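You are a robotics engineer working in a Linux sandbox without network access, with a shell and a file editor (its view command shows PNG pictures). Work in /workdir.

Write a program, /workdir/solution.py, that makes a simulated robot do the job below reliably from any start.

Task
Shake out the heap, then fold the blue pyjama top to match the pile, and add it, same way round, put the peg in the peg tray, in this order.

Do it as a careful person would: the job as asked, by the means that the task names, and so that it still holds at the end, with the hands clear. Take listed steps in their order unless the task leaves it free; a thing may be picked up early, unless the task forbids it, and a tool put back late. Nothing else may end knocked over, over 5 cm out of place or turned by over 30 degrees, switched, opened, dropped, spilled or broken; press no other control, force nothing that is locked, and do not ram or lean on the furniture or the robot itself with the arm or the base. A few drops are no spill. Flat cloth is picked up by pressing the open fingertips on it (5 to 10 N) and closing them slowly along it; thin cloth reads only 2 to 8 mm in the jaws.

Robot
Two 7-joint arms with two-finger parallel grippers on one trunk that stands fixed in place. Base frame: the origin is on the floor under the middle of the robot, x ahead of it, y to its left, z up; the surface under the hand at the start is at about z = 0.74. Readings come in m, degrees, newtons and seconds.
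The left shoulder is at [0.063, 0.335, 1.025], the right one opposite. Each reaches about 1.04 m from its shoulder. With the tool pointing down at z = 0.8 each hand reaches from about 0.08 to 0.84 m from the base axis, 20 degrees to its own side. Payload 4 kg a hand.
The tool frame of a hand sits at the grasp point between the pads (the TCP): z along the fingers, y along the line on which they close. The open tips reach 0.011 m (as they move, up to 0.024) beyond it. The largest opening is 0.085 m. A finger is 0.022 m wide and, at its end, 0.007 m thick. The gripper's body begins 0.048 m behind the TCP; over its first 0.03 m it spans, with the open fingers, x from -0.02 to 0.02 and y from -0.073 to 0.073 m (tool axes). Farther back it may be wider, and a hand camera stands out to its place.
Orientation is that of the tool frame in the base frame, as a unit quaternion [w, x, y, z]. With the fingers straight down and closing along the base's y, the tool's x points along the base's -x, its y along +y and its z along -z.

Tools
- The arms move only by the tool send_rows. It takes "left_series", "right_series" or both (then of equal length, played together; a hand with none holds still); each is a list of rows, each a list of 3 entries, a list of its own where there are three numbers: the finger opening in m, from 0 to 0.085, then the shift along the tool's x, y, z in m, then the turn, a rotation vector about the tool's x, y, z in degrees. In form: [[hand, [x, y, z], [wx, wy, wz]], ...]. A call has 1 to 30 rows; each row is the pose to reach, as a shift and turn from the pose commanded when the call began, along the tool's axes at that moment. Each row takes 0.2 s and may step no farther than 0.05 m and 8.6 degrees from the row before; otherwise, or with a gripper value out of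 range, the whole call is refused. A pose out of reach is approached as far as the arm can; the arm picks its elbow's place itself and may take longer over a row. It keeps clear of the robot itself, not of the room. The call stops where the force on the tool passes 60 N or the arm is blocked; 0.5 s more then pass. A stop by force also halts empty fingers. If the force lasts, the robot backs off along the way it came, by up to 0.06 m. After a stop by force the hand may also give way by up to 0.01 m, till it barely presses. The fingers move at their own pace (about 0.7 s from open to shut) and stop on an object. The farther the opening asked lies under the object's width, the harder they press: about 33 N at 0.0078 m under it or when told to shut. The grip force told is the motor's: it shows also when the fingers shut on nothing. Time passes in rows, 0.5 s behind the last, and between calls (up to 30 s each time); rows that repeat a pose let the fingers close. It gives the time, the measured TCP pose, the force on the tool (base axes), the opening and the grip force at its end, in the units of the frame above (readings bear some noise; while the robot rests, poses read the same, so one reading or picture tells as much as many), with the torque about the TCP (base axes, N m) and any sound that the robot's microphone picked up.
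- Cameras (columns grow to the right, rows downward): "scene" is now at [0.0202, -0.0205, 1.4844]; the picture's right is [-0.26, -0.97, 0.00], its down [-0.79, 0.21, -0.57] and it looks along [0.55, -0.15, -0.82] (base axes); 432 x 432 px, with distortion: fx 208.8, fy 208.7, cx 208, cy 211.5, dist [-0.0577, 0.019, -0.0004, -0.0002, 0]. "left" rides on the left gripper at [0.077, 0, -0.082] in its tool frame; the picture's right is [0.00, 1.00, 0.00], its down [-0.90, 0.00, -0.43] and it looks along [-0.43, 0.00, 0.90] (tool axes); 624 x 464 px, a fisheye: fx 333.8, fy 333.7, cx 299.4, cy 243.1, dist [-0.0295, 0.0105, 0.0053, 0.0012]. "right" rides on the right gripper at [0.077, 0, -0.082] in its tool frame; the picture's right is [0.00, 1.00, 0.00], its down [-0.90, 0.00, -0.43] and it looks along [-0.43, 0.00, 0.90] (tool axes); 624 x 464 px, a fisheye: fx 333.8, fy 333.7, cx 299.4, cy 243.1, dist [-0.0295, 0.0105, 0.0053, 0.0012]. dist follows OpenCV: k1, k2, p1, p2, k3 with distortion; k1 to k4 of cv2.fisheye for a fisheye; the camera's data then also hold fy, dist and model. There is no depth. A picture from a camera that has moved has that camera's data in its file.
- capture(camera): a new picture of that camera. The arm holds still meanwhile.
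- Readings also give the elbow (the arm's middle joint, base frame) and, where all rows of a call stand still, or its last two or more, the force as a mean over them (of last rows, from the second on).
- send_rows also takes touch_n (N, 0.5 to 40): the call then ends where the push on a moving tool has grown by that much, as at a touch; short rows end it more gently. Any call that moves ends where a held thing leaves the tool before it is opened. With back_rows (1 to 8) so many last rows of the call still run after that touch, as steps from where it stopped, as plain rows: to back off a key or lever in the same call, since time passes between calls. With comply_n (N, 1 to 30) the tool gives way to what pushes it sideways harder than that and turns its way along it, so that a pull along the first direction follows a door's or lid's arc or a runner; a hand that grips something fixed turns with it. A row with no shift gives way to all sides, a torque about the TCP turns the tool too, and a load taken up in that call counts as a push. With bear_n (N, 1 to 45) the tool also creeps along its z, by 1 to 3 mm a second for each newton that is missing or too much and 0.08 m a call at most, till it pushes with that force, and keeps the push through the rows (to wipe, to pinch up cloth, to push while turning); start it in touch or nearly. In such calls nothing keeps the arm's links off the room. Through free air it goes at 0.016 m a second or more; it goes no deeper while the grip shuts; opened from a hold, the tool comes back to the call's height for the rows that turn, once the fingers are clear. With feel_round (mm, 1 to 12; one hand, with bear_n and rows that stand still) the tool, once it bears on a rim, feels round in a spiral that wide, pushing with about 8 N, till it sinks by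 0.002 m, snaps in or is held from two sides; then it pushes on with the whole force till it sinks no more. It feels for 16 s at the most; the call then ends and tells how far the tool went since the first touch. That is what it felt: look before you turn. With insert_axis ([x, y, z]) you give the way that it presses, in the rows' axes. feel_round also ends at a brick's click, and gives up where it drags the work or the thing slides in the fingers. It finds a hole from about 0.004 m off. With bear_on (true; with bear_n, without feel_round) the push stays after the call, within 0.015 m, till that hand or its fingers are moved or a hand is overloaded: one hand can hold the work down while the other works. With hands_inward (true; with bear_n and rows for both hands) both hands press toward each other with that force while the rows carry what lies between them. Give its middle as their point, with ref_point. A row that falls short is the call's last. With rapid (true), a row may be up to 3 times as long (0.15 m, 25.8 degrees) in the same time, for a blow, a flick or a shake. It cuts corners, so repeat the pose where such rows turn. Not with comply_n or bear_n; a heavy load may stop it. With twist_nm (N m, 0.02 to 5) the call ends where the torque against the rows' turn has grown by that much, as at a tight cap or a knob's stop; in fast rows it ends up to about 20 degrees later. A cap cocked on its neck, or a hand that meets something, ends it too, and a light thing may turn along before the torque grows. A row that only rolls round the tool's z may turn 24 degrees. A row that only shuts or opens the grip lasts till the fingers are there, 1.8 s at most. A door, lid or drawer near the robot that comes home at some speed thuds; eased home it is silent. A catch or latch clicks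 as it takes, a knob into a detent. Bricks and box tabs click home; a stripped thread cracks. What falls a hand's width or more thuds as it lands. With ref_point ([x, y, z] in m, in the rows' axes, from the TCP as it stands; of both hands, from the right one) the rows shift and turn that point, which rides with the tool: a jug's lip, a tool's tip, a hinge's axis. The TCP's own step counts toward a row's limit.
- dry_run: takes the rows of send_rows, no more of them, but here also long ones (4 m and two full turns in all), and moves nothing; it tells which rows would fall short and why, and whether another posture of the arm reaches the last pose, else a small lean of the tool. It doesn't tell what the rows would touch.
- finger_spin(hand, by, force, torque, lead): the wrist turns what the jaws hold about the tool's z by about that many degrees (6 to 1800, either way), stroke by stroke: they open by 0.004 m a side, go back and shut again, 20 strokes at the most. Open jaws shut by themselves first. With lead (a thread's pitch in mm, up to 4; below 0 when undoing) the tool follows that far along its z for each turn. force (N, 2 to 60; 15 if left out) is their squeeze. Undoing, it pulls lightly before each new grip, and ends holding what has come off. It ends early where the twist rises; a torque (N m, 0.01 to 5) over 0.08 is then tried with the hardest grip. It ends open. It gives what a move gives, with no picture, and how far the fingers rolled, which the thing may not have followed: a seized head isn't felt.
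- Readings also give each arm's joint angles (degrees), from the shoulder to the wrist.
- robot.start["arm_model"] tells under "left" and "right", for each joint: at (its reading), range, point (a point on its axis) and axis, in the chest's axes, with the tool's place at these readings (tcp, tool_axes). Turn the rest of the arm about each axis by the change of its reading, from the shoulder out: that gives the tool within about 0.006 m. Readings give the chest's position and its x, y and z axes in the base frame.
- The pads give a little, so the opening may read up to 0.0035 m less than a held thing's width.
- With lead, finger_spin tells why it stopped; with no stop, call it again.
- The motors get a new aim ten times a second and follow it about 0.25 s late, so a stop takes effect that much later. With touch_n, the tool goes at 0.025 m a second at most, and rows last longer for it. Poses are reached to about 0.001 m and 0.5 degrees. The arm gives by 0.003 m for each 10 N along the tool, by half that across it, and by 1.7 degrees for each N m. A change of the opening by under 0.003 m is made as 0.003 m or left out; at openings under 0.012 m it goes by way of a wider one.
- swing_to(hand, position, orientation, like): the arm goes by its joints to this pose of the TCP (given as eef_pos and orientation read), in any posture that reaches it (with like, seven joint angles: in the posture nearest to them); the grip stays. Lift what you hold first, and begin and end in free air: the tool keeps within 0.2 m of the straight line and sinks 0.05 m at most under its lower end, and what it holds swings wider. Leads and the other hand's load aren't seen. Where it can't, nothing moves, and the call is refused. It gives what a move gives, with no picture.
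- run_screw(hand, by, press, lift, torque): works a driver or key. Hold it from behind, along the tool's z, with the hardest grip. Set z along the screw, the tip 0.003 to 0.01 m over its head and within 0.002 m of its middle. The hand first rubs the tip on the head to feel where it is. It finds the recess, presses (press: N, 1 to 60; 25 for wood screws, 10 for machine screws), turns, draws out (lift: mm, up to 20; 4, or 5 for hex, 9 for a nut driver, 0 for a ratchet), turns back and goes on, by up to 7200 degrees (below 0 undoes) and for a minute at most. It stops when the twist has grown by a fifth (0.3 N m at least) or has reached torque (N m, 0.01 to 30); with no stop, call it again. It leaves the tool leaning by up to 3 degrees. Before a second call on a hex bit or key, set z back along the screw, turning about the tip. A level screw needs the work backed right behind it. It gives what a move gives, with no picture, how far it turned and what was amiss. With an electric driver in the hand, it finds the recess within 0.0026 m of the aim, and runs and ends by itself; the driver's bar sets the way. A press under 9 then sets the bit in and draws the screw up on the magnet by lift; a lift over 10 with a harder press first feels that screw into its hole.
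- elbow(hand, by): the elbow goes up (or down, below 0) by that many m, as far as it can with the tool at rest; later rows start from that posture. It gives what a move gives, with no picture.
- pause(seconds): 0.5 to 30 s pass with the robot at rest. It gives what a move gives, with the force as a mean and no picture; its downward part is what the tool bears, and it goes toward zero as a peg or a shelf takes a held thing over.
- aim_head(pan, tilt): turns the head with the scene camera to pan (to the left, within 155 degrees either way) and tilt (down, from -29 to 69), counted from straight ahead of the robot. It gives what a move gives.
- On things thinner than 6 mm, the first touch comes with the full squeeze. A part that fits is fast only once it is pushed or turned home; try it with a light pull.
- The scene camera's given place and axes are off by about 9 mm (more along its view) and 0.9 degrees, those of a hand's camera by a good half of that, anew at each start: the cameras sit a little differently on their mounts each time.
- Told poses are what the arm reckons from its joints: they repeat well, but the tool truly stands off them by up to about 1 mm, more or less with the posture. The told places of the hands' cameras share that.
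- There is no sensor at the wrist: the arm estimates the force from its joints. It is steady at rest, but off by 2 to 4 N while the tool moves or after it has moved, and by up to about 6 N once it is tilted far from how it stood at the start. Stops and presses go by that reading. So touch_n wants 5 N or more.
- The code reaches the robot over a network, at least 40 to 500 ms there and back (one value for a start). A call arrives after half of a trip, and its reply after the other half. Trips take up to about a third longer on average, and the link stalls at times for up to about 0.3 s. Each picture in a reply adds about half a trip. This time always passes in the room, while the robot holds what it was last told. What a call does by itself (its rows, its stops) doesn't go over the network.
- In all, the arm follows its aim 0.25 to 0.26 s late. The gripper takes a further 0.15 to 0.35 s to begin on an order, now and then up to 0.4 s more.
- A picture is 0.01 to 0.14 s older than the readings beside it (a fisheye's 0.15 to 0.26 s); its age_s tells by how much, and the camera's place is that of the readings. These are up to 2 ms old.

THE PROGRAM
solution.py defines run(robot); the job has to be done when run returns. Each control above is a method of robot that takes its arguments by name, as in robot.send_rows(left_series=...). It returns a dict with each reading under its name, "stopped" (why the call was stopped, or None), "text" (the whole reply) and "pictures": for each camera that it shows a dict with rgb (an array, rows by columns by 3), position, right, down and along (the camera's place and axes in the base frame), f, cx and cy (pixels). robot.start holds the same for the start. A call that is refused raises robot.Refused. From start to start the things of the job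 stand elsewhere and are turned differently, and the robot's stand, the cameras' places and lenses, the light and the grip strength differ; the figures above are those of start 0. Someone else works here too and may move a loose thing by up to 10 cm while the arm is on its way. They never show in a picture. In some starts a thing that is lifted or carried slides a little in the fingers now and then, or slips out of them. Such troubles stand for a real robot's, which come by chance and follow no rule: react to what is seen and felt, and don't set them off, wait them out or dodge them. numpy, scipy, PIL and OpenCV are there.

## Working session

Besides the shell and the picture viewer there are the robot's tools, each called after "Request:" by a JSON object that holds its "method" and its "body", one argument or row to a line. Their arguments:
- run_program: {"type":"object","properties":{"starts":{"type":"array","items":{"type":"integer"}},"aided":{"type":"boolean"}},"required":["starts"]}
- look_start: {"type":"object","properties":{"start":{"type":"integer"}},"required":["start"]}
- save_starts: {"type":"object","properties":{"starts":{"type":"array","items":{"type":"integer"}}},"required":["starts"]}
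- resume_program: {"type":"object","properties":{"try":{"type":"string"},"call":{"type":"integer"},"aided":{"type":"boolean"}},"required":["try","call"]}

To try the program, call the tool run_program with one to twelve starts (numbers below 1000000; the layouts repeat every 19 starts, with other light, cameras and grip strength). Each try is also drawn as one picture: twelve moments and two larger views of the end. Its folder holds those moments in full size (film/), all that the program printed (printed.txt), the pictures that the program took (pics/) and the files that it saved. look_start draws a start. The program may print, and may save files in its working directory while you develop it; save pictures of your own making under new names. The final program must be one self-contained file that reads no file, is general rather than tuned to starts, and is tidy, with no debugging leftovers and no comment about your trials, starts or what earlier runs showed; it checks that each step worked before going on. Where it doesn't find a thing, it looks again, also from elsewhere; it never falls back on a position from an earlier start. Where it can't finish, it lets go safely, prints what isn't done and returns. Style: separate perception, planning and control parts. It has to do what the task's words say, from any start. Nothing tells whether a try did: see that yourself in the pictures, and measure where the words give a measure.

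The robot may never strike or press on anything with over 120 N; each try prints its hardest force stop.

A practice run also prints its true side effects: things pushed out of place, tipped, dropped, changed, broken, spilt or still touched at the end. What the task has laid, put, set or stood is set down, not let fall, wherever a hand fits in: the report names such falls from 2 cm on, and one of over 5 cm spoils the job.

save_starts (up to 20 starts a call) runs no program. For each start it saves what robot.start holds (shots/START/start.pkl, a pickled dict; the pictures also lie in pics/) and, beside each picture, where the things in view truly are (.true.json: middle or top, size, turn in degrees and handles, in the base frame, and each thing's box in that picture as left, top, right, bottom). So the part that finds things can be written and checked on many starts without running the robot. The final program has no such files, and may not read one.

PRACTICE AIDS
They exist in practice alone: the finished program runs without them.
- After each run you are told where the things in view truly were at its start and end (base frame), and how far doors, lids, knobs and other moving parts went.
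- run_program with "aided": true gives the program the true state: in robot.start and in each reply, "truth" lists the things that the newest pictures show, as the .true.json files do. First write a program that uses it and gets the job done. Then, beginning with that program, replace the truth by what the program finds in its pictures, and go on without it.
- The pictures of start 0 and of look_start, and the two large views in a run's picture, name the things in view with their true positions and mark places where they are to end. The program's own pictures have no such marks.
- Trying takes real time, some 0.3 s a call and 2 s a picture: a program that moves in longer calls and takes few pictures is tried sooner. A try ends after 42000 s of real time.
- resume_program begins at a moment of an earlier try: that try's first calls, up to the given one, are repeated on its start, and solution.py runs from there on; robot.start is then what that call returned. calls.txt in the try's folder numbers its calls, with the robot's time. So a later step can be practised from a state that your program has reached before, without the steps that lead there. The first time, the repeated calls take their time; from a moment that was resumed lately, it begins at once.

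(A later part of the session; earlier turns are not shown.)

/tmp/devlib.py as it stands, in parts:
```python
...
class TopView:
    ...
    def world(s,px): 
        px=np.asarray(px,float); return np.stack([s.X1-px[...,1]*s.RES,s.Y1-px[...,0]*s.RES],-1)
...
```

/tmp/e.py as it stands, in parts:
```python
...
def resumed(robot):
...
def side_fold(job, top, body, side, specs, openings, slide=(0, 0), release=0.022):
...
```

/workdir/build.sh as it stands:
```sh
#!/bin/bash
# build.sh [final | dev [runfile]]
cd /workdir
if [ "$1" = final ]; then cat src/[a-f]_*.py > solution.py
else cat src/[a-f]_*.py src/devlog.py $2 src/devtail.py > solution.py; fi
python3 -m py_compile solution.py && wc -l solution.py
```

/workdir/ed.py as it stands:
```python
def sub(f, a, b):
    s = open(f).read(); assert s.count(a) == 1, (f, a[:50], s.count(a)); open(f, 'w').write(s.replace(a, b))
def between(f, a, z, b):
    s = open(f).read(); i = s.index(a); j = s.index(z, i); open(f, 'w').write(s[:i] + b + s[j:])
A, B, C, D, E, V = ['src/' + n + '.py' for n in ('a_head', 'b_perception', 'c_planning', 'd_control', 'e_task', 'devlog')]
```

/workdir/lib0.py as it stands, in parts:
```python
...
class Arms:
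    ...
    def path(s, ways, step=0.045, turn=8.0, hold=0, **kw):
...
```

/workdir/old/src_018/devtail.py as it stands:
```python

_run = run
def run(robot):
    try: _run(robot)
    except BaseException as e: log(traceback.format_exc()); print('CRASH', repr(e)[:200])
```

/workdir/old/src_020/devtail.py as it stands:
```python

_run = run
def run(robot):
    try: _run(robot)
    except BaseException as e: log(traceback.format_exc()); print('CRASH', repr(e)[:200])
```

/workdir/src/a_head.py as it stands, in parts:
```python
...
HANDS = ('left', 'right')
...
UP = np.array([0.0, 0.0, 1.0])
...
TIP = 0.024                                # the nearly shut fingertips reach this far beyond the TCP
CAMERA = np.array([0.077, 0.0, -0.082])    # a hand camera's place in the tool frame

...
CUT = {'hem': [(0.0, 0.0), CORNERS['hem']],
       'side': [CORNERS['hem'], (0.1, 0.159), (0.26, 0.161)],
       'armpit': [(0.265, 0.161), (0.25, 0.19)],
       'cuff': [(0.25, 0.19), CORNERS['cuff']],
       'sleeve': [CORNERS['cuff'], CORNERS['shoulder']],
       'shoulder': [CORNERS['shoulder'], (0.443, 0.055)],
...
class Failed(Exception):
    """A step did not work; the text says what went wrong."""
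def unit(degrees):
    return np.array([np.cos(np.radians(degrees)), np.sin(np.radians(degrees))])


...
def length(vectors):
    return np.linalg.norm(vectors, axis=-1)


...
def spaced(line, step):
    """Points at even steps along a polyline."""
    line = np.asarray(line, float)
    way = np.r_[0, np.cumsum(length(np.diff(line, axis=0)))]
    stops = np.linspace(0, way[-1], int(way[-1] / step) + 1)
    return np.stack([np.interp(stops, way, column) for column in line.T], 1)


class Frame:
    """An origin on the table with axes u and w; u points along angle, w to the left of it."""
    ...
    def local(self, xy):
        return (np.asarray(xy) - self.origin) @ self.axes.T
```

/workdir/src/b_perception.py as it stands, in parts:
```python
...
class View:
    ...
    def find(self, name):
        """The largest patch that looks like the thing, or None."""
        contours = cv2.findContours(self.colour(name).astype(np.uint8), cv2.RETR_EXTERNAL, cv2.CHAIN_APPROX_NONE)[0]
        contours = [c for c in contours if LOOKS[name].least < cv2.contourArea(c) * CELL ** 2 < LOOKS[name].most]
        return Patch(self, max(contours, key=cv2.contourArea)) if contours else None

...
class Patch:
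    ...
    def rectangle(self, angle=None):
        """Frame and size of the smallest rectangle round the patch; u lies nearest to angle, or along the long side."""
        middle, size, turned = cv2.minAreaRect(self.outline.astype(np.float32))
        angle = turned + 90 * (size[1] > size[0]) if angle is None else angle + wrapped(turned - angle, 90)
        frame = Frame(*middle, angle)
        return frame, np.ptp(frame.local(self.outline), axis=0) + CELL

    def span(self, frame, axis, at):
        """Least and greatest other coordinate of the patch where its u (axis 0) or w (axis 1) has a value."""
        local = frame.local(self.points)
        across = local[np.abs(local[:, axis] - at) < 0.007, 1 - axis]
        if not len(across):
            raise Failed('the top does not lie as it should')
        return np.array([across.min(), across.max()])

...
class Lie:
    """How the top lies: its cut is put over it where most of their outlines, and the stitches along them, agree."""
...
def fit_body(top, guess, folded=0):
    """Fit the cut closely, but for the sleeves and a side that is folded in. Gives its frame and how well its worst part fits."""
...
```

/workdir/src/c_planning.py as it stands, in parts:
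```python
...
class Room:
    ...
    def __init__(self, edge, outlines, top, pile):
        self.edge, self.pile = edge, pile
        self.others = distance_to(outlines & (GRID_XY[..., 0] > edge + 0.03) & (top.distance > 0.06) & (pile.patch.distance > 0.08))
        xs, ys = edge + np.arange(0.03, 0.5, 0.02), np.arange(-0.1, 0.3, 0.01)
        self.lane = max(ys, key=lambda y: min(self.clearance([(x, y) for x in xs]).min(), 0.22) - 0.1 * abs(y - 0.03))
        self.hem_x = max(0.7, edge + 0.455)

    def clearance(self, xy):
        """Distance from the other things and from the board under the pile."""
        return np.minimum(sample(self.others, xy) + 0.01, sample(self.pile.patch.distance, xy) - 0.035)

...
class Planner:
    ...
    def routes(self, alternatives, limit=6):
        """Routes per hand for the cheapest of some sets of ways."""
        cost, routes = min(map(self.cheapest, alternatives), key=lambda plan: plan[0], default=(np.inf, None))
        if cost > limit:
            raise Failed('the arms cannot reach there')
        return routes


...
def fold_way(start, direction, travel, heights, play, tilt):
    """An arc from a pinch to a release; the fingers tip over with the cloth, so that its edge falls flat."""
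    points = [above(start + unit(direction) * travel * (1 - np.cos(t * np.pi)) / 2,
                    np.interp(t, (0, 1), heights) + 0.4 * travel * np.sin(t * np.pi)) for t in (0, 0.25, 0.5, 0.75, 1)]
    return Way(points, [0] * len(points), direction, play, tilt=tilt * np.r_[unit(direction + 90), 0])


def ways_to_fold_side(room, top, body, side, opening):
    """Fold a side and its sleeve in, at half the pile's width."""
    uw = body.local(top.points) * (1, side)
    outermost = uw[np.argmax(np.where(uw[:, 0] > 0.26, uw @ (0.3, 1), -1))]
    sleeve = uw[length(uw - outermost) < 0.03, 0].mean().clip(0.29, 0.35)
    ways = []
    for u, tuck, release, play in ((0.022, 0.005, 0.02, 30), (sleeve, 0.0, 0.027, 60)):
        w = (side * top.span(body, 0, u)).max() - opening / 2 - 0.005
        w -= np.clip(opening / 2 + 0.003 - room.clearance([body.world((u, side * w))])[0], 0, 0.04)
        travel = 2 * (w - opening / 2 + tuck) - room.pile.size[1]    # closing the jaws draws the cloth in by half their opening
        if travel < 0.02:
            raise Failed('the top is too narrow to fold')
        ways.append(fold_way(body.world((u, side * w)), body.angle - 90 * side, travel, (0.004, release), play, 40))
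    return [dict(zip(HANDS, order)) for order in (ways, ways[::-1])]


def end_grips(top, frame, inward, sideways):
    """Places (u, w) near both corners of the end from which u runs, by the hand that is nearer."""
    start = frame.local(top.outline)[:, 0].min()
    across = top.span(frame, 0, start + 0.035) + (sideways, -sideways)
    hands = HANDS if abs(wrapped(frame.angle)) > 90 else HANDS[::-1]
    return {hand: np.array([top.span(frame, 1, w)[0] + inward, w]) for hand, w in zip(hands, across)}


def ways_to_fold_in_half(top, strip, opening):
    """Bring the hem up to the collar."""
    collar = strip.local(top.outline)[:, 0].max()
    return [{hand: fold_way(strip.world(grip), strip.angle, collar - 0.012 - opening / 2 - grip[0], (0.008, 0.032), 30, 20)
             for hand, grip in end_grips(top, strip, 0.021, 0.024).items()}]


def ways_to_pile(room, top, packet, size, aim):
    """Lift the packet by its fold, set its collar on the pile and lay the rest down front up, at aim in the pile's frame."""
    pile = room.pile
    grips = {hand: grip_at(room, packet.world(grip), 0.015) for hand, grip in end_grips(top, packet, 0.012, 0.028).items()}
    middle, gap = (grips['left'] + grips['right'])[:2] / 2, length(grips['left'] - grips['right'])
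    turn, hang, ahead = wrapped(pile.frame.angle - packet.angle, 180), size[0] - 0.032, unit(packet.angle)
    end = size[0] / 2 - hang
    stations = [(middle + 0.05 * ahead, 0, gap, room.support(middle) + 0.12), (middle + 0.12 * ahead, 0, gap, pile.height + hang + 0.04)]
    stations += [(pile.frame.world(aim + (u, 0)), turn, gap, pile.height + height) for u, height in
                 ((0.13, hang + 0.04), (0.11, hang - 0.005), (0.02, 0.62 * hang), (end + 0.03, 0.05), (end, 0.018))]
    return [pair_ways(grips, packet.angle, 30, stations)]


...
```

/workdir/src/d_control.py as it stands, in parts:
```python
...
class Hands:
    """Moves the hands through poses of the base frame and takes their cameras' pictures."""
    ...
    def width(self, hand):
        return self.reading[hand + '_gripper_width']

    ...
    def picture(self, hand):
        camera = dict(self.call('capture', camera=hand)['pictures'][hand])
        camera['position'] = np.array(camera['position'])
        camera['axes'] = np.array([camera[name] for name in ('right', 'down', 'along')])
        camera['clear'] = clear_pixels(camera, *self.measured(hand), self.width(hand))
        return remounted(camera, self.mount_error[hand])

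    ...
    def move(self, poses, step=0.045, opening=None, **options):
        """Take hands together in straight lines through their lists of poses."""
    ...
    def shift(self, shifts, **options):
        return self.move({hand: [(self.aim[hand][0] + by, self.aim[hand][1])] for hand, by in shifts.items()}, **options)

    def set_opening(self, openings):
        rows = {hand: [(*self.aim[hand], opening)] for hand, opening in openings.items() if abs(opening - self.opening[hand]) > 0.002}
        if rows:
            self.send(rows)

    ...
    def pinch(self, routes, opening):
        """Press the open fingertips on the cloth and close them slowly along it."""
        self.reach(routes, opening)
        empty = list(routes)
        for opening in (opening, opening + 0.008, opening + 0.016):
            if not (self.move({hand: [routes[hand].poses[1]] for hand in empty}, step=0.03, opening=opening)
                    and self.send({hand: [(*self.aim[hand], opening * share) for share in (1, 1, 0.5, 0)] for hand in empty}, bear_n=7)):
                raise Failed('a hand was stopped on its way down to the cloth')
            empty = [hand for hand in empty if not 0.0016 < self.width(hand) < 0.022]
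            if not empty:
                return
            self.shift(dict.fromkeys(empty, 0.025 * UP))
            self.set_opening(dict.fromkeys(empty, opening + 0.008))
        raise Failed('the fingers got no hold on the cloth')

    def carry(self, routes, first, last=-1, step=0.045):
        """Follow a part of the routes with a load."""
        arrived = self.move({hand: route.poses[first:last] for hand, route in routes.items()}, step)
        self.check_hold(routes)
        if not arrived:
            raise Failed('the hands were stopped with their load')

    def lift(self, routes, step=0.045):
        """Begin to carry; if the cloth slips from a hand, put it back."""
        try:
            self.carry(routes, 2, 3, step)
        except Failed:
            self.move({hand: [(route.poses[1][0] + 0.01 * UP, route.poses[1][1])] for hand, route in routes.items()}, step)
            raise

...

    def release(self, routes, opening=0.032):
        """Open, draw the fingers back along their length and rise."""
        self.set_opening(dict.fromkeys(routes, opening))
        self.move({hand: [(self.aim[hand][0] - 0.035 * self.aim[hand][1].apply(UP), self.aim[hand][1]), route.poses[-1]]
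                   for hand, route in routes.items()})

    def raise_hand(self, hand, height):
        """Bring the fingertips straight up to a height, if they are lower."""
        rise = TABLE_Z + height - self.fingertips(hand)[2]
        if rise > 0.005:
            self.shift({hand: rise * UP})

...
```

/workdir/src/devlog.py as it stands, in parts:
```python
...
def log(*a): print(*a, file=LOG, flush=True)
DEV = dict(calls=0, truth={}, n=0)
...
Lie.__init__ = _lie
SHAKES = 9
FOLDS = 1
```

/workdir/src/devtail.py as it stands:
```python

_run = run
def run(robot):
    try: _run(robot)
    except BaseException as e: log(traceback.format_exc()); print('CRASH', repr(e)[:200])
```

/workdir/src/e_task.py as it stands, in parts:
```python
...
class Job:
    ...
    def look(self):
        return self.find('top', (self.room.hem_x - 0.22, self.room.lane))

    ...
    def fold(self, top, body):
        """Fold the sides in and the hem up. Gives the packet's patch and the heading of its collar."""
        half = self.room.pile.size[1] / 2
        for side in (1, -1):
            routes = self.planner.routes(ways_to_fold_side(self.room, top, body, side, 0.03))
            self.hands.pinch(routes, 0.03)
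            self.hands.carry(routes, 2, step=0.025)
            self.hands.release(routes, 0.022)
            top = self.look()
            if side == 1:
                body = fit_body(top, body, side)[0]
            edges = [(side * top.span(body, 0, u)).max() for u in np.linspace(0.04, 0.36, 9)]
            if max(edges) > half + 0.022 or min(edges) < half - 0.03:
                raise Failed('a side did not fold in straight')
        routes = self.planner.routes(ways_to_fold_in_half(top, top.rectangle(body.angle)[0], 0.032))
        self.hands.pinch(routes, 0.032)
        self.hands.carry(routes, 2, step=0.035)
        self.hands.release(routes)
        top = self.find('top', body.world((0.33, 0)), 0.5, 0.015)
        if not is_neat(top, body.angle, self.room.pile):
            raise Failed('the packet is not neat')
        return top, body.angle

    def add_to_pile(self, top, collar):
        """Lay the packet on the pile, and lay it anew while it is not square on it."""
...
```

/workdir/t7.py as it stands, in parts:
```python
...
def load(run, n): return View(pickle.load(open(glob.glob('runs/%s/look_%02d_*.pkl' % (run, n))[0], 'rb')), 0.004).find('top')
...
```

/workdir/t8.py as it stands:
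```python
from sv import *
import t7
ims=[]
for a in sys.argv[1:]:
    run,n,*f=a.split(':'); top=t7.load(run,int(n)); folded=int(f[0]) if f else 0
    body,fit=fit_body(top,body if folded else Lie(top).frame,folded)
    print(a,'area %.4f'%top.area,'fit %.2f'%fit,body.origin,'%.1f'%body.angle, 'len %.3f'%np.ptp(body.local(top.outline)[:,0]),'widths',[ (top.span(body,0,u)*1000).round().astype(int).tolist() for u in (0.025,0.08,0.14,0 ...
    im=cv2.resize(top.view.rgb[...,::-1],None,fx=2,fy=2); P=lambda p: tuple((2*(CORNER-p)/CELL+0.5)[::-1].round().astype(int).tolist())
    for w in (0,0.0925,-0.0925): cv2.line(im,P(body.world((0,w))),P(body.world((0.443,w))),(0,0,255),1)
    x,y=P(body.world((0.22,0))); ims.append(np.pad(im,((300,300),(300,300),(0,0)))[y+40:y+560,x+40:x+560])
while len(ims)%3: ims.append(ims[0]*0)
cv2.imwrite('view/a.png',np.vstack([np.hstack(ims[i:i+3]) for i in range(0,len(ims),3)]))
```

```bash
cd /workdir && cat > ex.py <<'E'
"""ex.py RUN: enlarged looks 2,3 plus hand pictures"""
import sys,os,glob,cv2,json,numpy as np
r=os.path.basename(glob.glob('runs/'+sys.argv[1]+'*')[0])
ns=[int(f.split('look_')[1][:2]) for f in sorted(glob.glob(f'runs/{r}/look_*top.pkl'))][1:]
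os.system('python3 big2.py '+' '.join(f'{r}:{n}' for n in (ns+ns)[:max(3,len(ns))]))
a=cv2.imread('view/a.png')
ims=[cv2.resize(cv2.imread(f),(390,290)) for f in sorted(glob.glob(f'runs/{r}/pics/*.png')) if json.load(open(f[:-3]+'json'))['position'][2]<1.0][:4]
if ims:
    ims+= [ims[0]*0]*(4-len(ims)); a=np.vstack([a,np.hstack(ims)])
cv2.imwrite('view/a.png',a)
E
python3 ex.py 022; grep -E "tilts|bear|LOOK|FAIL|plan|Error" runs/022*/log.txt | cut -c1-220
```

```text
LOOK 1 top mid [0.435 0.071] area 0.1372 whole True rect [0.453 0.424] 87.4 print False
   plan ['left', 'right'] cost 0.21
   plan ['left', 'right'] cost 0.11
right tilts [0, 0, 9, 17, 23, 31, 31] closing -96.16764576037168
left tilts [0, 0, 12, 24, 37, 50, 50] closing 173.83235423962833
#6 rows4 bear_n 122s t=368.6 | L p[0.32,-0.119,0.766] f[0.3,1.4,6.3] w0.0033 q[59,48,-2,91,2,42,35] | R p[0.609,-0.091,0.766] f[-1.8,2.2,7.5] w0.0026 q[14,57,-20,72,21,54,-44]
LOOK 2 top mid [0.444 0.112] area 0.1031 whole True rect [0.446 0.301] 169.8 print False
   plan ['left', 'right'] cost 3.74
   plan ['left', 'right'] cost 0.29
right tilts [31, 23, 36, 48, 61, 74, 74] closing -7.031029544507757
left tilts [0, 0, 12, 24, 37, 50, 50] closing 172.96897045549224
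#20 rows4 bear_n 164s t=409.6 | L p[0.336,0.279,0.766] f[0.2,0.7,7.0] w0.0043 q[10,31,-1,137,3,11,84] | R p[0.644,0.184,0.768] f[-0.5,-0.8,7.3] w0.0050 q[32,71,-7,41,-15,53,57]
LOOK 3 top mid [0.452 0.057] area 0.0659 whole True rect [0.444 0.17 ] 166.4 print False
```

View /workdir/view/a.png

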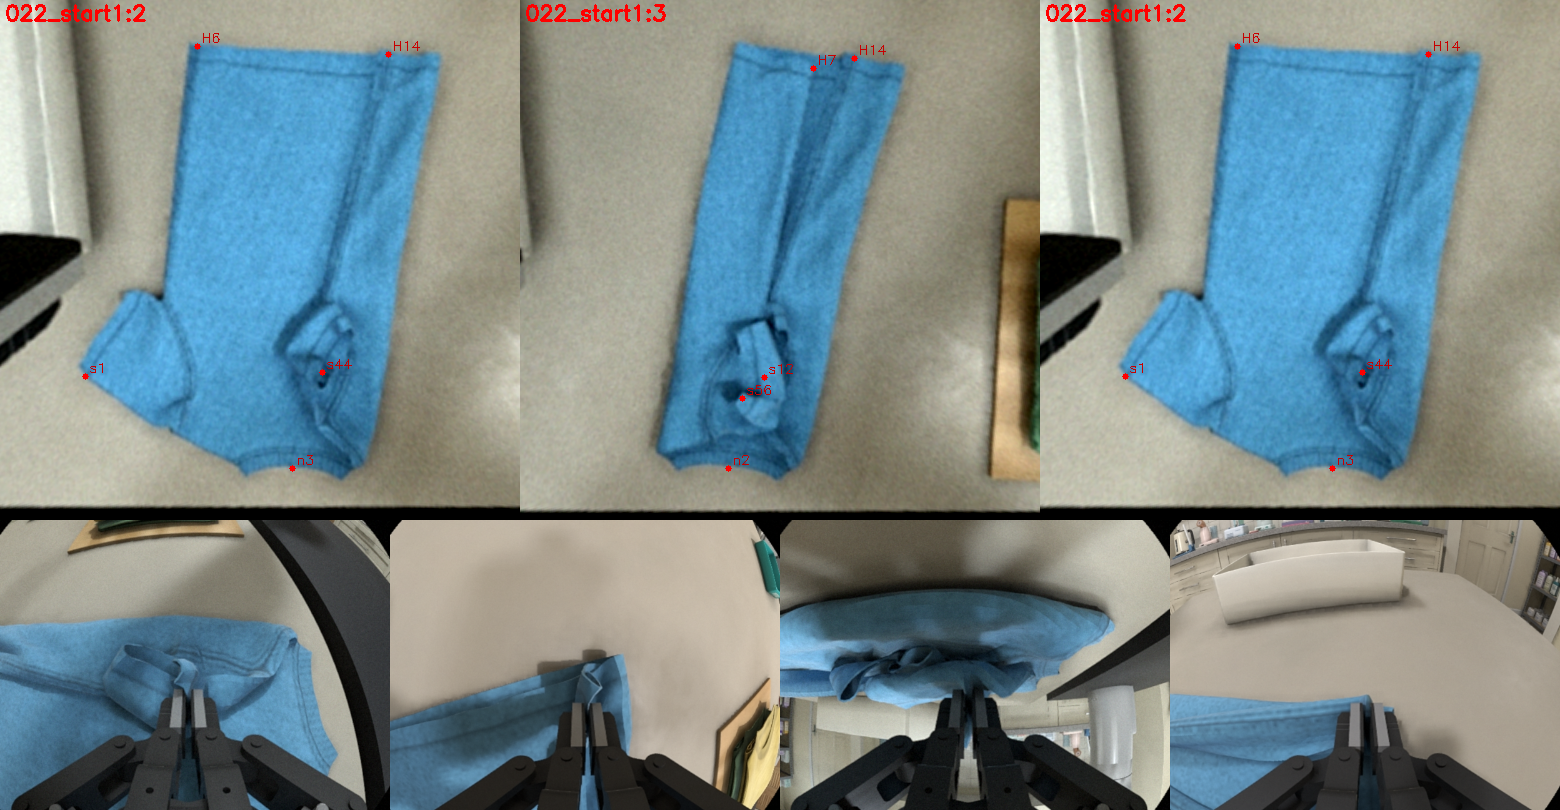

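```bash
cd /workdir && python3 t8.py 022_start1:1 022_start1:2:1; cat > src/exp3.py <<'E'

def run(robot):
    job = resumed(robot)
    top = job.look(); body = fit_body(top, Lie(top).frame)[0]
    top = side_fold(job, top, body, 1, [(0.011, 0.022, 0.02, 0, 40), (0.011, 0.024, 0.02, 0, 45)], (0.024, 0.024))
    body = fit_body(top, body, 1)[0]
    top = side_fold(job, top, body, -1, [(0.009, 0.022, 0.02, 0, 40), (0.008, 0.024, 0.032, 0, 45)], (0.028, 0.028), slide=(0.008, 0.03))
    log('edges', [(top.span(body, 0, u) * 1000).round().astype(int).tolist() for u in np.linspace(0.03, 0.38, 6)])
E
cat src/exproom.py src/exp2.py src/exp3.py > /tmp/e.py; ./build.sh dev /tmp/e.py; grep -h bear runs/01[389]*/log.txt | grep -oE "w0\.[0-9]+" | sort | uniq -c | head -30
```

```text
022_start1:1 area 0.1372 fit 1.00 [0.645 0.05 ] 173.8 len 0.431 widths [[-156, 156], [-155, 156], [-155, 156], [-153, 155]]
022_start1:2:1 area 0.1031 fit 1.00 [0.648 0.04 ] 173.0 len 0.437 widths [[-159, 89], [-159, 84], [-158, 80], [-157, 75]]
1339 solution.py
      1 w0.0013
      1 w0.0019
      3 w0.0020
      2 w0.0021
      1 w0.0023
      1 w0.0024
      1 w0.0026
      1 w0.0028
      2 w0.0029
      6 w0.0032
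      4 w0.0033
      7 w0.0035
      2 w0.0036
      4 w0.0038
      2 w0.0040
      3 w0.0043
      1 w0.0045
      1 w0.0046
      3 w0.0049
      3 w0.0056
      1 w0.0058
      3 w0.0059
      4 w0.0061
      5 w0.0063
      1 w0.0064
      1 w0.0065
      5 w0.0066
      2 w0.0073
      3 w0.0076
      2 w0.0077
```

Request:
{"method": "resume_program", "body": {
  "try": "019_start1",
  "call": 100,
  "aided": true
}}

```text
start 1: the program ran to its end; ended at 444 s after 31 calls; force stops 0; side effects: none; picture: runs/023_start1/film.png
truly, at the start (base frame, m): blue pyjama top middle [0.453, 0.069, 0.772], its own corners (two of the hem, then the upper outer ends) [[0.374, 0.065, 0.741], [0.446, 0.073, 0.741], [0.502, -0.029, 0.741], [0.398, 0.146, 0.741]], the middle of its top edge [0.537, 0.046, 0.745], 20% lying open; peg middle [0.357, -0.557, 0.748], turned -153.0 degrees; peg tray top [0.716, -0.579, 0.744], turned -104.0 degrees; folded yellow pyjama top middle [0.362, -0.292, 0.779], turned -92.0 degrees; folded green pyjama top middle [0.36, -0.291, 0.758], turned -95.0 degrees; peg tray middle [0.716, -0.579, 0.755], turned -104.0 degrees; linen board middle [0.359, -0.289, 0.744], turned -93.0 degrees
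truly, at the end (base frame, m): blue pyjama top middle [0.428, 0.068, 0.747], its own corners (two of the hem, then the upper outer ends) [[0.641, 0.08, 0.746], [0.644, 0.001, 0.76], [0.342, 0.092, 0.756], [0.3, 0.059, 0.767]], the middle of its top edge [0.236, 0.094, 0.743], 54% lying open; peg middle [0.357, -0.557, 0.748], turned -153.0 degrees; peg tray top [0.716, -0.579, 0.744], turned -104.0 degrees; folded yellow pyjama top middle [0.362, -0.292, 0.779], turned -92.0 degrees; folded green pyjama top middle [0.36, -0.291, 0.758], turned -95.0 degrees; linen board middle [0.359, -0.289, 0.744], turned -93.0 degrees
```

```bash
cd /workdir; python3 ex.py 023; grep -E "tilts|bear|rows1[0-9]|LOOK|FAIL|plan|Error|edges" runs/023*/log.txt | cut -c1-220
```

```text
LOOK 1 top mid [0.435 0.071] area 0.1372 whole True rect [0.453 0.424] 87.4 print False
   plan ['left', 'right'] cost 0.28
   plan ['left', 'right'] cost 0.18
right tilts [0, 0, 9, 17, 24, 31, 31] closing -96.16764576037168
left tilts [0, 0, 11, 22, 33, 45, 45] closing -96.16764576037168
#6 rows4 bear_n 125s t=372.7 | L p[0.317,-0.136,0.766] f[0.2,0.5,7.1] w0.0036 q[61,48,1,88,-1,44,-54] | R p[0.608,-0.091,0.766] f[-0.1,0.0,8.0] w0.0033 q[14,57,-20,71,21,55,-44]
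#7 rows15 59s t=376.3 | L p[0.343,0.11,0.775] f[-2.9,0.5,0.5] w0.0036 q[-34,64,-50,132,-14,6,22] | R p[0.611,0.0,0.782] f[-0.8,-1.1,1.4] w0.0023 q[44,66,-2,52,34,73,-72]
LOOK 2 top mid [0.441 0.101] area 0.1112 whole True rect [0.435 0.333] 174.9 print False
   plan ['left', 'right'] cost 1.24
   plan ['left', 'right'] cost 0.48
right tilts [33, 24, 20, 22, 29, 39, 39] closing -96.79681917405571
left tilts [0, 0, 11, 22, 33, 45, 45] closing 83.20318082594426
FAILED: swing_to was refused: it found no way there; nothing moved
#20 rows4 bear_n 101s t=421.9 | L p[0.338,0.298,0.766] f[-0.1,-1.4,7.2] w0.0020 q[-16,36,-30,136,56,21,124] | R p[0.641,0.192,0.768] f[-0.9,-1.3,7.8] w0.0036 q[52,73,10,35,12,59,-62]
#21 rows15 36s t=425.6 | L p[0.308,0.051,0.788] f[-0.7,0.5,-0.3] w0.0020 q[50,61,-29,85,40,89,92] | R p[0.634,0.083,0.777] f[0.5,-0.2,0.7] w0.0033 q[5,66,-34,73,-12,29,-13]
LOOK 3 top mid [0.443 0.067] area 0.0807 whole True rect [0.434 0.205] 175.6 print False
edges [[-101, 84], [-103, 88], [-102, 93], [-102, 97], [-99, 100], [-100, 100]]
```

View /workdir/view/a.png

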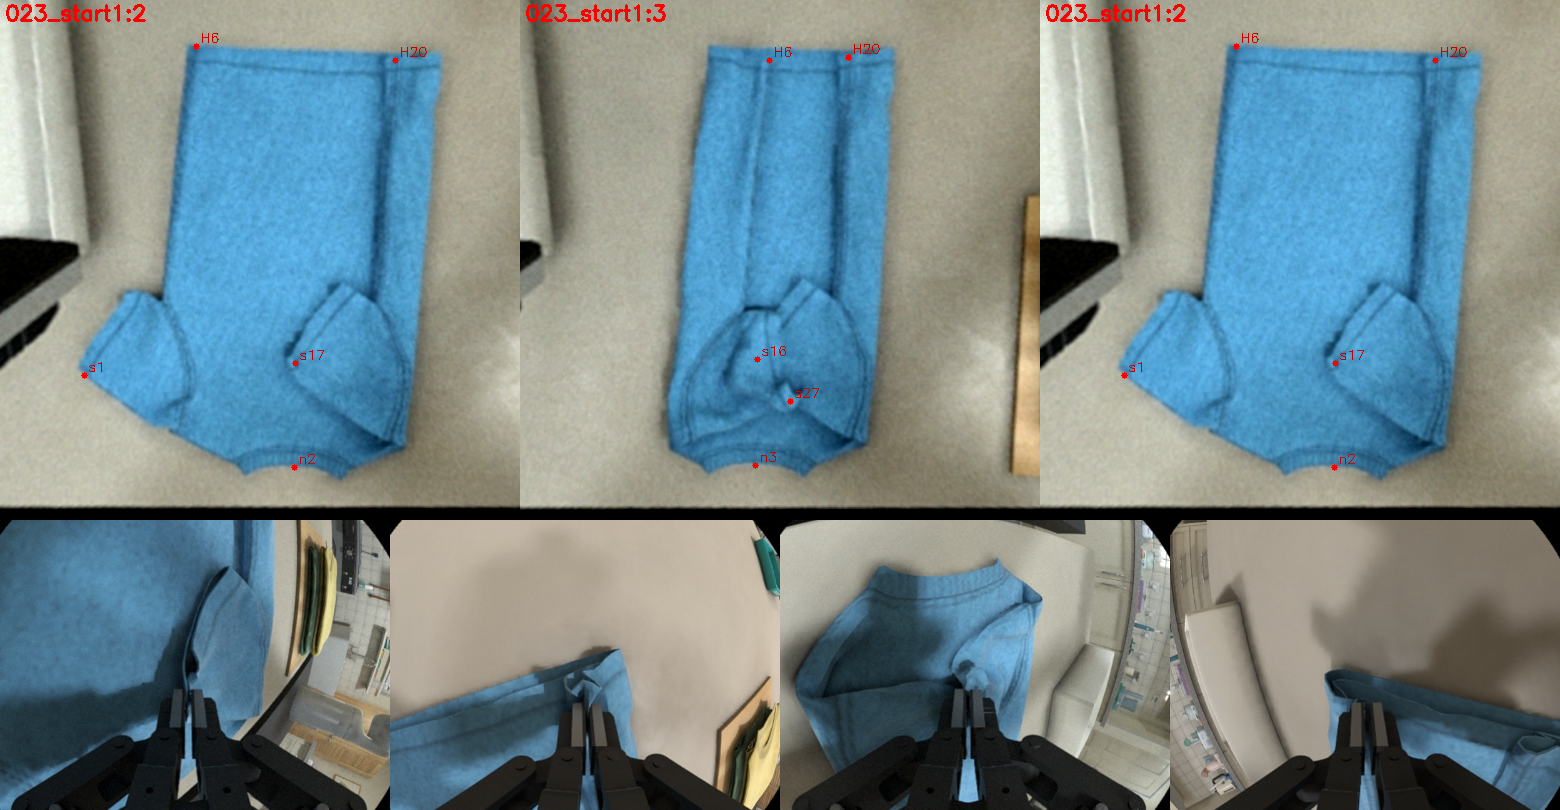

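```bash
cd /workdir && python3 - <<'E'
from ed import *
sub(A, "CAMERA = np", "EDGE_PINCH = 0.028, 0.009                  # jaw opening, and distance inside the cloth's edge, to take just that edge\nCAMERA = np")
between(C, "def ways_to_fold_side(", "def end_grips", '''def ways_to_fold_side(room, top, body, side):
    """Fold a side in at half the pile's width, by the hem's corner and the sleeve's tip."""
    opening, inset = EDGE_PINCH
    uw = body.local(top.points) * (1, side)
    outermost = uw[np.argmax(np.where(uw[:, 0] > 0.26, uw @ (0.3, 1), -1))]
    sleeve = uw[length(uw - outermost) < 0.04, 0].mean().clip(0.29, 0.35)
    ways = []
    for u, release, play in ((0.022, 0.02, 30), (sleeve, 0.028, 60)):
        w = (side * top.span(body, 0, u)).max() - inset
        w -= np.clip(opening / 2 - room.clearance([body.world((u, side * w))])[0], 0, 0.04)
        travel = 2 * (w - inset) - room.pile.size[1]    # closing the jaws draws some cloth in
        if travel < 0.02:
            raise Failed('the top is too narrow to fold')
        ways.append(fold_way(body.world((u, side * w)), body.angle - 90 * side, travel, (0.004, release), play, 43))
    return [dict(zip(HANDS, order)) for order in (ways, ways[::-1])]


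''')
between(C, "def ways_to_fold_in_half(", "def ways_to_pile", '''def ways_to_fold_in_half(top, strip):
    """Bring the hem up to just short of the collar."""
    end = strip.local(top.outline)[:, 0].max() - 0.03
    return [{hand: fold_way(strip.world(grip), strip.angle, end - grip[0], (0.007, 0.03), 30, 25)
             for hand, grip in end_grips(top, strip, EDGE_PINCH[1] + 0.002, 0.026).items()}]


''')
sub(C, '''        xs, ys = edge + np.arange(0.03, 0.5, 0.02), np.arange(-0.1, 0.3, 0.01)
        self.lane = max(ys, key=lambda y: min(self.clearance([(x, y) for x in xs]).min(), 0.22) - 0.1 * abs(y - 0.03))
''', '''        cut = np.vstack([spaced(line, 0.02) * (1, side) for line in CUT.values() for side in (1, -1)])
        self.lane = max(np.arange(-0.1, 0.225, 0.01),
                        key=lambda y: min(self.clearance(Frame(edge + 0.46, y, 180).world(cut)).min(), 0.025) - 0.1 * abs(y - 0.03))
''')
between(D, "    def release(", "    def raise_hand", '''    def release(self, routes, opening=0.032, stroke=None):
        """Open, stroke the cloth's edge flat if asked, draw the fingers back along their length and rise."""
        self.set_opening(dict.fromkeys(routes, opening))
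        if stroke is not None:
            self.shift(dict.fromkeys(routes, np.r_[stroke, 0]), step=0.015)
        self.move({hand: [(self.aim[hand][0] - 0.035 * self.aim[hand][1].apply(UP), self.aim[hand][1]), route.poses[-1]]
                   for hand, route in routes.items()})

    def fold_over(self, routes, direction):
        """Take an edge of the cloth and lay it over."""
        self.pinch(routes, EDGE_PINCH[0])
        self.lift(routes, step=0.025)
        self.carry(routes, 3, step=0.03)
        self.release(routes, 0.022, 0.012 * unit(direction))

''')
between(E, "            routes = self.planner.routes(ways_to_fold_side(", "            top = self.look()\n            if side", '''            self.hands.fold_over(self.planner.routes(ways_to_fold_side(self.room, top, body, side)), body.angle - 90 * side)
''')
between(E, "        routes = self.planner.routes(ways_to_fold_in_half(", "        top = self.find('top', body.world((0.33", '''        self.hands.fold_over(self.planner.routes(ways_to_fold_in_half(top, top.rectangle(body.angle)[0])), body.angle)
''')
sub(D, "if not 0.0016 < self.width(hand) < 0.022]", "if not 0.0011 < self.width(hand) < 0.022]")
E
cat > src/exp3.py <<'E'

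_release = Hands.release
def _rel(self, routes, *a, **k):
    DEV['rel'] = DEV.get('rel', 0) + 1
    if DEV['rel'] > 2:
        for h in routes: self.picture(h)
    _release(self, routes, *a, **k)
Hands.release = _rel
def run(robot):
    job = resumed(robot)
    top = job.look(); body = fit_body(top, Lie(top).frame)[0]
    packet = job.fold(top, body)
    job.add_to_pile(*packet)
E
cat src/exproom.py src/exp3.py > /tmp/e.py; ./build.sh dev /tmp/e.py
```

```text
1319 solution.py
```

Request:
{"method": "resume_program", "body": {
  "try": "019_start1",
  "call": 100,
  "aided": true
}}

```text
start 1: the program ran to its end; ended at 572 s after 61 calls; force stops 0; side effects: none; picture: runs/024_start1/film.png
truly, at the start (base frame, m): blue pyjama top middle [0.453, 0.069, 0.772], its own corners (two of the hem, then the upper outer ends) [[0.374, 0.065, 0.741], [0.446, 0.073, 0.741], [0.502, -0.029, 0.741], [0.398, 0.146, 0.741]], the middle of its top edge [0.537, 0.046, 0.745], 20% lying open; peg middle [0.357, -0.557, 0.748], turned -153.0 degrees; peg tray top [0.716, -0.579, 0.744], turned -104.0 degrees; folded yellow pyjama top middle [0.362, -0.292, 0.779], turned -92.0 degrees; folded green pyjama top middle [0.36, -0.291, 0.758], turned -95.0 degrees; peg tray middle [0.716, -0.579, 0.755], turned -104.0 degrees; linen board middle [0.359, -0.289, 0.744], turned -93.0 degrees
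truly, at the end (base frame, m): blue pyjama top middle [0.363, -0.289, 0.803], its own corners (two of the hem, then the upper outer ends) [[0.444, -0.236, 0.791], [0.444, -0.352, 0.792], [0.395, -0.263, 0.806], [0.39, -0.311, 0.802]], the middle of its top edge [0.482, -0.282, 0.784], 29% lying open; peg middle [0.357, -0.557, 0.748], turned -153.0 degrees; peg tray top [0.716, -0.579, 0.744], turned -104.0 degrees; folded yellow pyjama top middle [0.362, -0.292, 0.779], turned -92.0 degrees; folded green pyjama top middle [0.36, -0.291, 0.758], turned -95.0 degrees; linen board middle [0.359, -0.289, 0.744], turned -93.0 degrees; washing tub middle [0.577, 0.418, 0.782], turned -174.0 degrees
```

```bash
cd /workdir; python3 ex.py 024; grep -E "tilts|bear|rows1[0-9]|LOOK|FAIL|plan|Error|edges" runs/024*/log.txt | cut -c1-250; grep cap runs/024*/log.txt | tail -5
```

```text
LOOK 1 top mid [0.435 0.071] area 0.1372 whole True rect [0.453 0.424] 87.4 print False
   plan ['left', 'right'] cost 0.26
   plan ['left', 'right'] cost 0.13
   route left [[0.317, -0.137, 0.744], [0.321, -0.102, 0.818], [0.33, -0.018, 0.852], [0.339, 0.066, 0.83], [0.343, 0.101, 0.768]] tilts [0, 0, 10, 21, 32, 42, 42]
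   route right [[0.607, -0.094, 0.744], [0.609, -0.081, 0.774], [0.612, -0.049, 0.789], [0.616, -0.017, 0.784], [0.617, -0.004, 0.764]] tilts [0, 0, 10, 18, 25, 33, 33]
#6 rows4 bear_n 111s t=372.6 | L p[0.318,-0.139,0.766] f[-0.1,2.3,6.8] w0.0036 q[62,48,1,88,-1,43,-54] | R p[0.608,-0.091,0.766] f[1.2,1.1,6.1] w0.0043 q[13,57,-21,71,21,55,-44]
#8 rows11 48s t=377.6 | L p[0.344,0.115,0.782] f[-1.5,1.8,-0.4] w0.0023 q[-34,60,-49,132,-17,6,25] | R p[0.61,0.008,0.782] f[-0.2,-0.2,0.9] w0.0026 q[46,67,-1,50,34,75,-74]
LOOK 2 top mid [0.441 0.104] area 0.1088 whole True rect [0.436 0.328] 174.7 print False
   plan ['left', 'right'] cost 0.97
   plan ['left', 'right'] cost 0.41
   route left [[0.341, 0.299, 0.744], [0.337, 0.264, 0.819], [0.326, 0.179, 0.854], [0.316, 0.094, 0.833], [0.312, 0.059, 0.772]] tilts [0, 0, 10, 21, 32, 43, 43]
   route right [[0.647, 0.189, 0.748], [0.646, 0.175, 0.777], [0.641, 0.141, 0.791], [0.637, 0.107, 0.784], [0.636, 0.093, 0.76]] tilts [33, 23, 21, 21, 32, 43, 43]
FAILED: swing_to was refused: it found no way there; nothing moved
#20 rows4 bear_n 25s t=419.0 | L p[0.341,0.297,0.766] f[0.2,0.5,7.5] w0.0023 q[6,32,0,137,-2,12,33] | R p[0.641,0.191,0.768] f[-1.7,-0.6,6.6] w0.0026 q[52,73,9,34,13,60,-63]
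#22 rows11 22s t=423.5 | L p[0.309,0.042,0.789] f[1.0,0.7,-1.5] w0.0023 q[76,57,17,86,10,75,-30] | R p[0.634,0.076,0.774] f[1.6,-0.8,1.7] w0.0023 q[1,68,-38,75,-12,26,-9]
LOOK 3 top mid [0.445 0.066] area 0.0762 whole True rect [0.435 0.193] 175.9 print False
   plan ['left', 'right'] cost 0.92
   route left [[0.643, 0.113, 0.751], [0.588, 0.117, 0.865], [0.453, 0.127, 0.916], [0.318, 0.136, 0.875], [0.262, 0.14, 0.77]] tilts [23, 23, 24, 26, 16, 4, 16]
   route right [[0.641, -0.014, 0.749], [0.585, -0.01, 0.865], [0.447, -0.0, 0.916], [0.31, 0.009, 0.876], [0.253, 0.013, 0.772]] tilts [11, 11, 13, 17, 22, 25, 27]
#34 rows4 bear_n 70s t=467.6 | L p[0.645,0.119,0.769] f[-0.6,2.3,6.8] w0.0053 q[4,58,-8,71,-22,51,-80] | R p[0.642,-0.017,0.769] f[-1.1,-1.5,7.5] w0.0033 q[13,62,-25,62,14,53,55]
#36 rows15 33s t=473.0 | L p[0.264,0.138,0.792] f[0.9,-0.1,0.3] w0.0026 q[37,27,-3,134,-6,21,-116] | R p[0.244,0.01,0.792] f[0.0,-0.2,2.2] w0.0033 q[103,36,34,134,70,3,-58]
LOOK 4 top mid [0.341 0.075] area 0.0381 whole True rect [0.215 0.19 ] 177.0 print False
   plan ['left', 'right'] cost 0.17
   route left [[0.432, 0.133, 0.757], [0.382, 0.136, 0.862], [0.313, 0.14, 1.014], [0.487, -0.23, 1.015], [0.467, -0.23, 0.97], [0.377, -0.228, 0.904], [0.312, -0.226, 0.841], [0.282, -0.226, 0.809]] tilts [11, 11, 11, 11, 19, 17, 11, 11, 11, 11]
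   route right [[0.43, 0.006, 0.755], [0.38, 0.009, 0.86], [0.31, 0.013, 1.012], [0.489, -0.357, 1.012], [0.469, -0.357, 0.967], [0.379, -0.355, 0.902], [0.314, -0.353, 0.839], [0.284, -0.353, 0.807]] tilts [0, 0, 0, 0, 0, 0, 0, 2, 11, 0]
#50 rows4 bear_n 104s t=530.4 | L p[0.434,0.134,0.774] f[-0.1,-0.7,7.2] w0.0079 q[14,38,-7,116,-18,24,-91] | R p[0.43,0.007,0.773] f[-0.8,0.7,7.1] w0.0059 q[43,45,1,95,-2,40,-134]
#51 rows17 57s t=535.1 | L p[0.487,-0.222,1.038] f[-0.1,0.3,-1.2] w0.0073 q[45,44,-8,47,-3,72,-138] | R p[0.487,-0.356,1.036] f[-0.7,-0.2,0.5] w0.0050 q[11,17,20,88,-6,75,-82]
#52 rows12 43s t=538.3 | L p[0.284,-0.221,0.833] f[0.5,0.7,1.0] w0.0073 q[62,44,-6,85,-1,41,-154] | R p[0.286,-0.352,0.831] f[1.0,0.2,2.6] w0.0050 q[8,22,18,133,-9,38,-75]
LOOK 5 top mid [ 0.369 -0.288] area 0.0406 whole True rect [0.222 0.202] 180.0 print True
#38 cap right {"top_z": 0.789, "own_corners": [[0.268, 0.1, 0.777], [0.258, 0.04, 0.787], [0.347, 0.104, 0.75], [0.336, 0.054, 0.757]], "lies_open": 0.26, "neck": [0.242, 0.087, 0.742]}
#45 cap left {"top_z": 0.778, "own_corners": [[0.24, 0.102, 0.755], [0.233, 0.048, 0.745], [0.347, 0.104, 0.75], [0.337, 0.053, 0.756]], "lies_open": 0.27, "neck": [0.242, 0.087, 0.742]}
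#53 cap left {"top_z": 0.828, "own_corners": [[0.444, -0.237, 0.791], [0.443, -0.352, 0.793], [0.394, -0.263, 0.807], [0.388, -0.311, 0.802]], "lies_open": 0.28, "neck": [0.481, -0.283, 0.786]}
#54 cap right {"top_z": 0.828, "own_corners": [[0.444, -0.237, 0.791], [0.443, -0.352, 0.793], [0.394, -0.263, 0.807], [0.388, -0.311, 0.802]], "lies_open": 0.28, "neck": [0.481, -0.283, 0.786]}
#60 cap right {"top_z": 0.824, "own_corners": [[0.444, -0.236, 0.791], [0.444, -0.352, 0.792], [0.395, -0.263, 0.806], [0.39, -0.311, 0.802]], "lies_open": 0.29, "neck": [0.482, -0.282, 0.784]}
```

View /workdir/view/a.png

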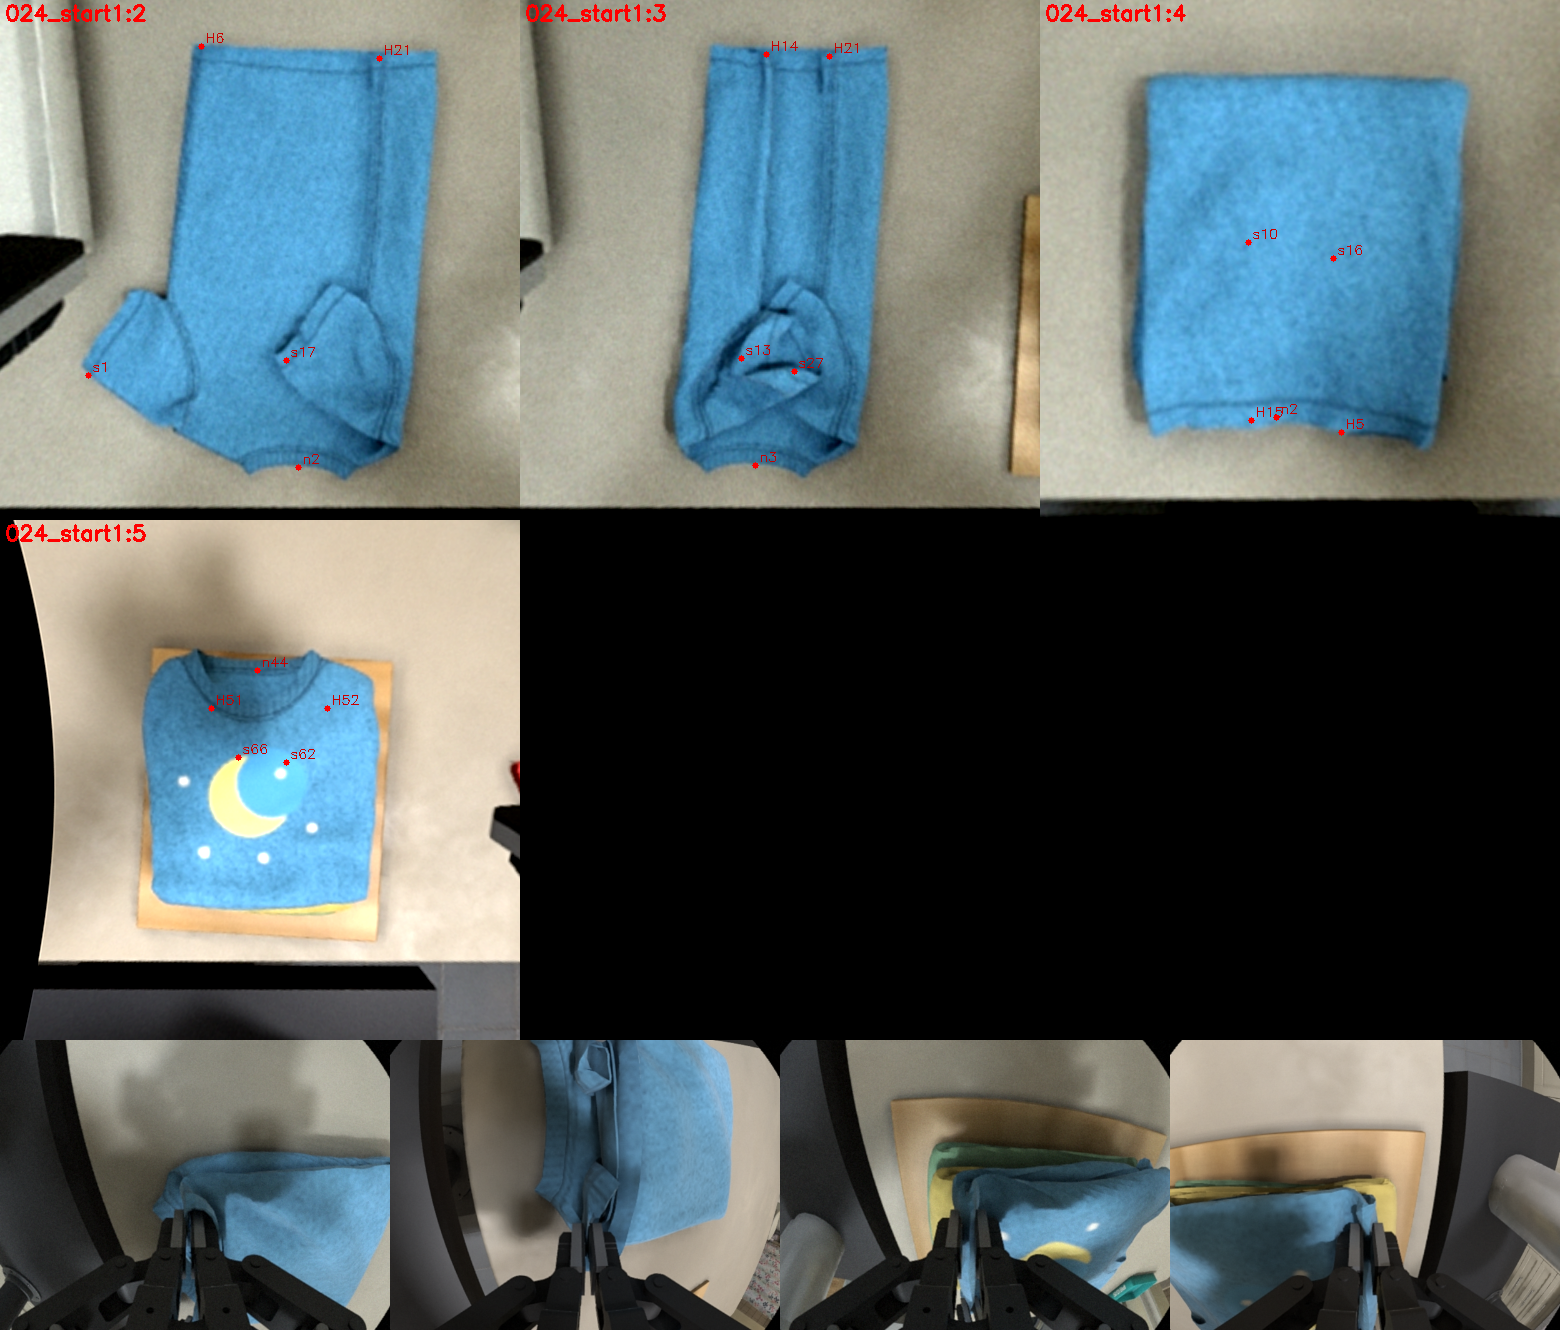

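```bash
cd /workdir && python3 - <<'E'
from ed import *
sub(C, "    end = size[0] / 2 - hang\n", "    end = 0.025 - size[0] / 2\n")
sub(C, "((0.13, hang + 0.04), (0.11, hang - 0.005), (0.02, 0.62 * hang),", "((0.123, hang + 0.04), (0.103, hang - 0.005), (0.013, 0.62 * hang),")
sub(V, "SHAKES = 9\nFOLDS = 1", "SHAKES = 11\nFOLDS = 2")
E
./build.sh dev
```

```text
1293 solution.py
```

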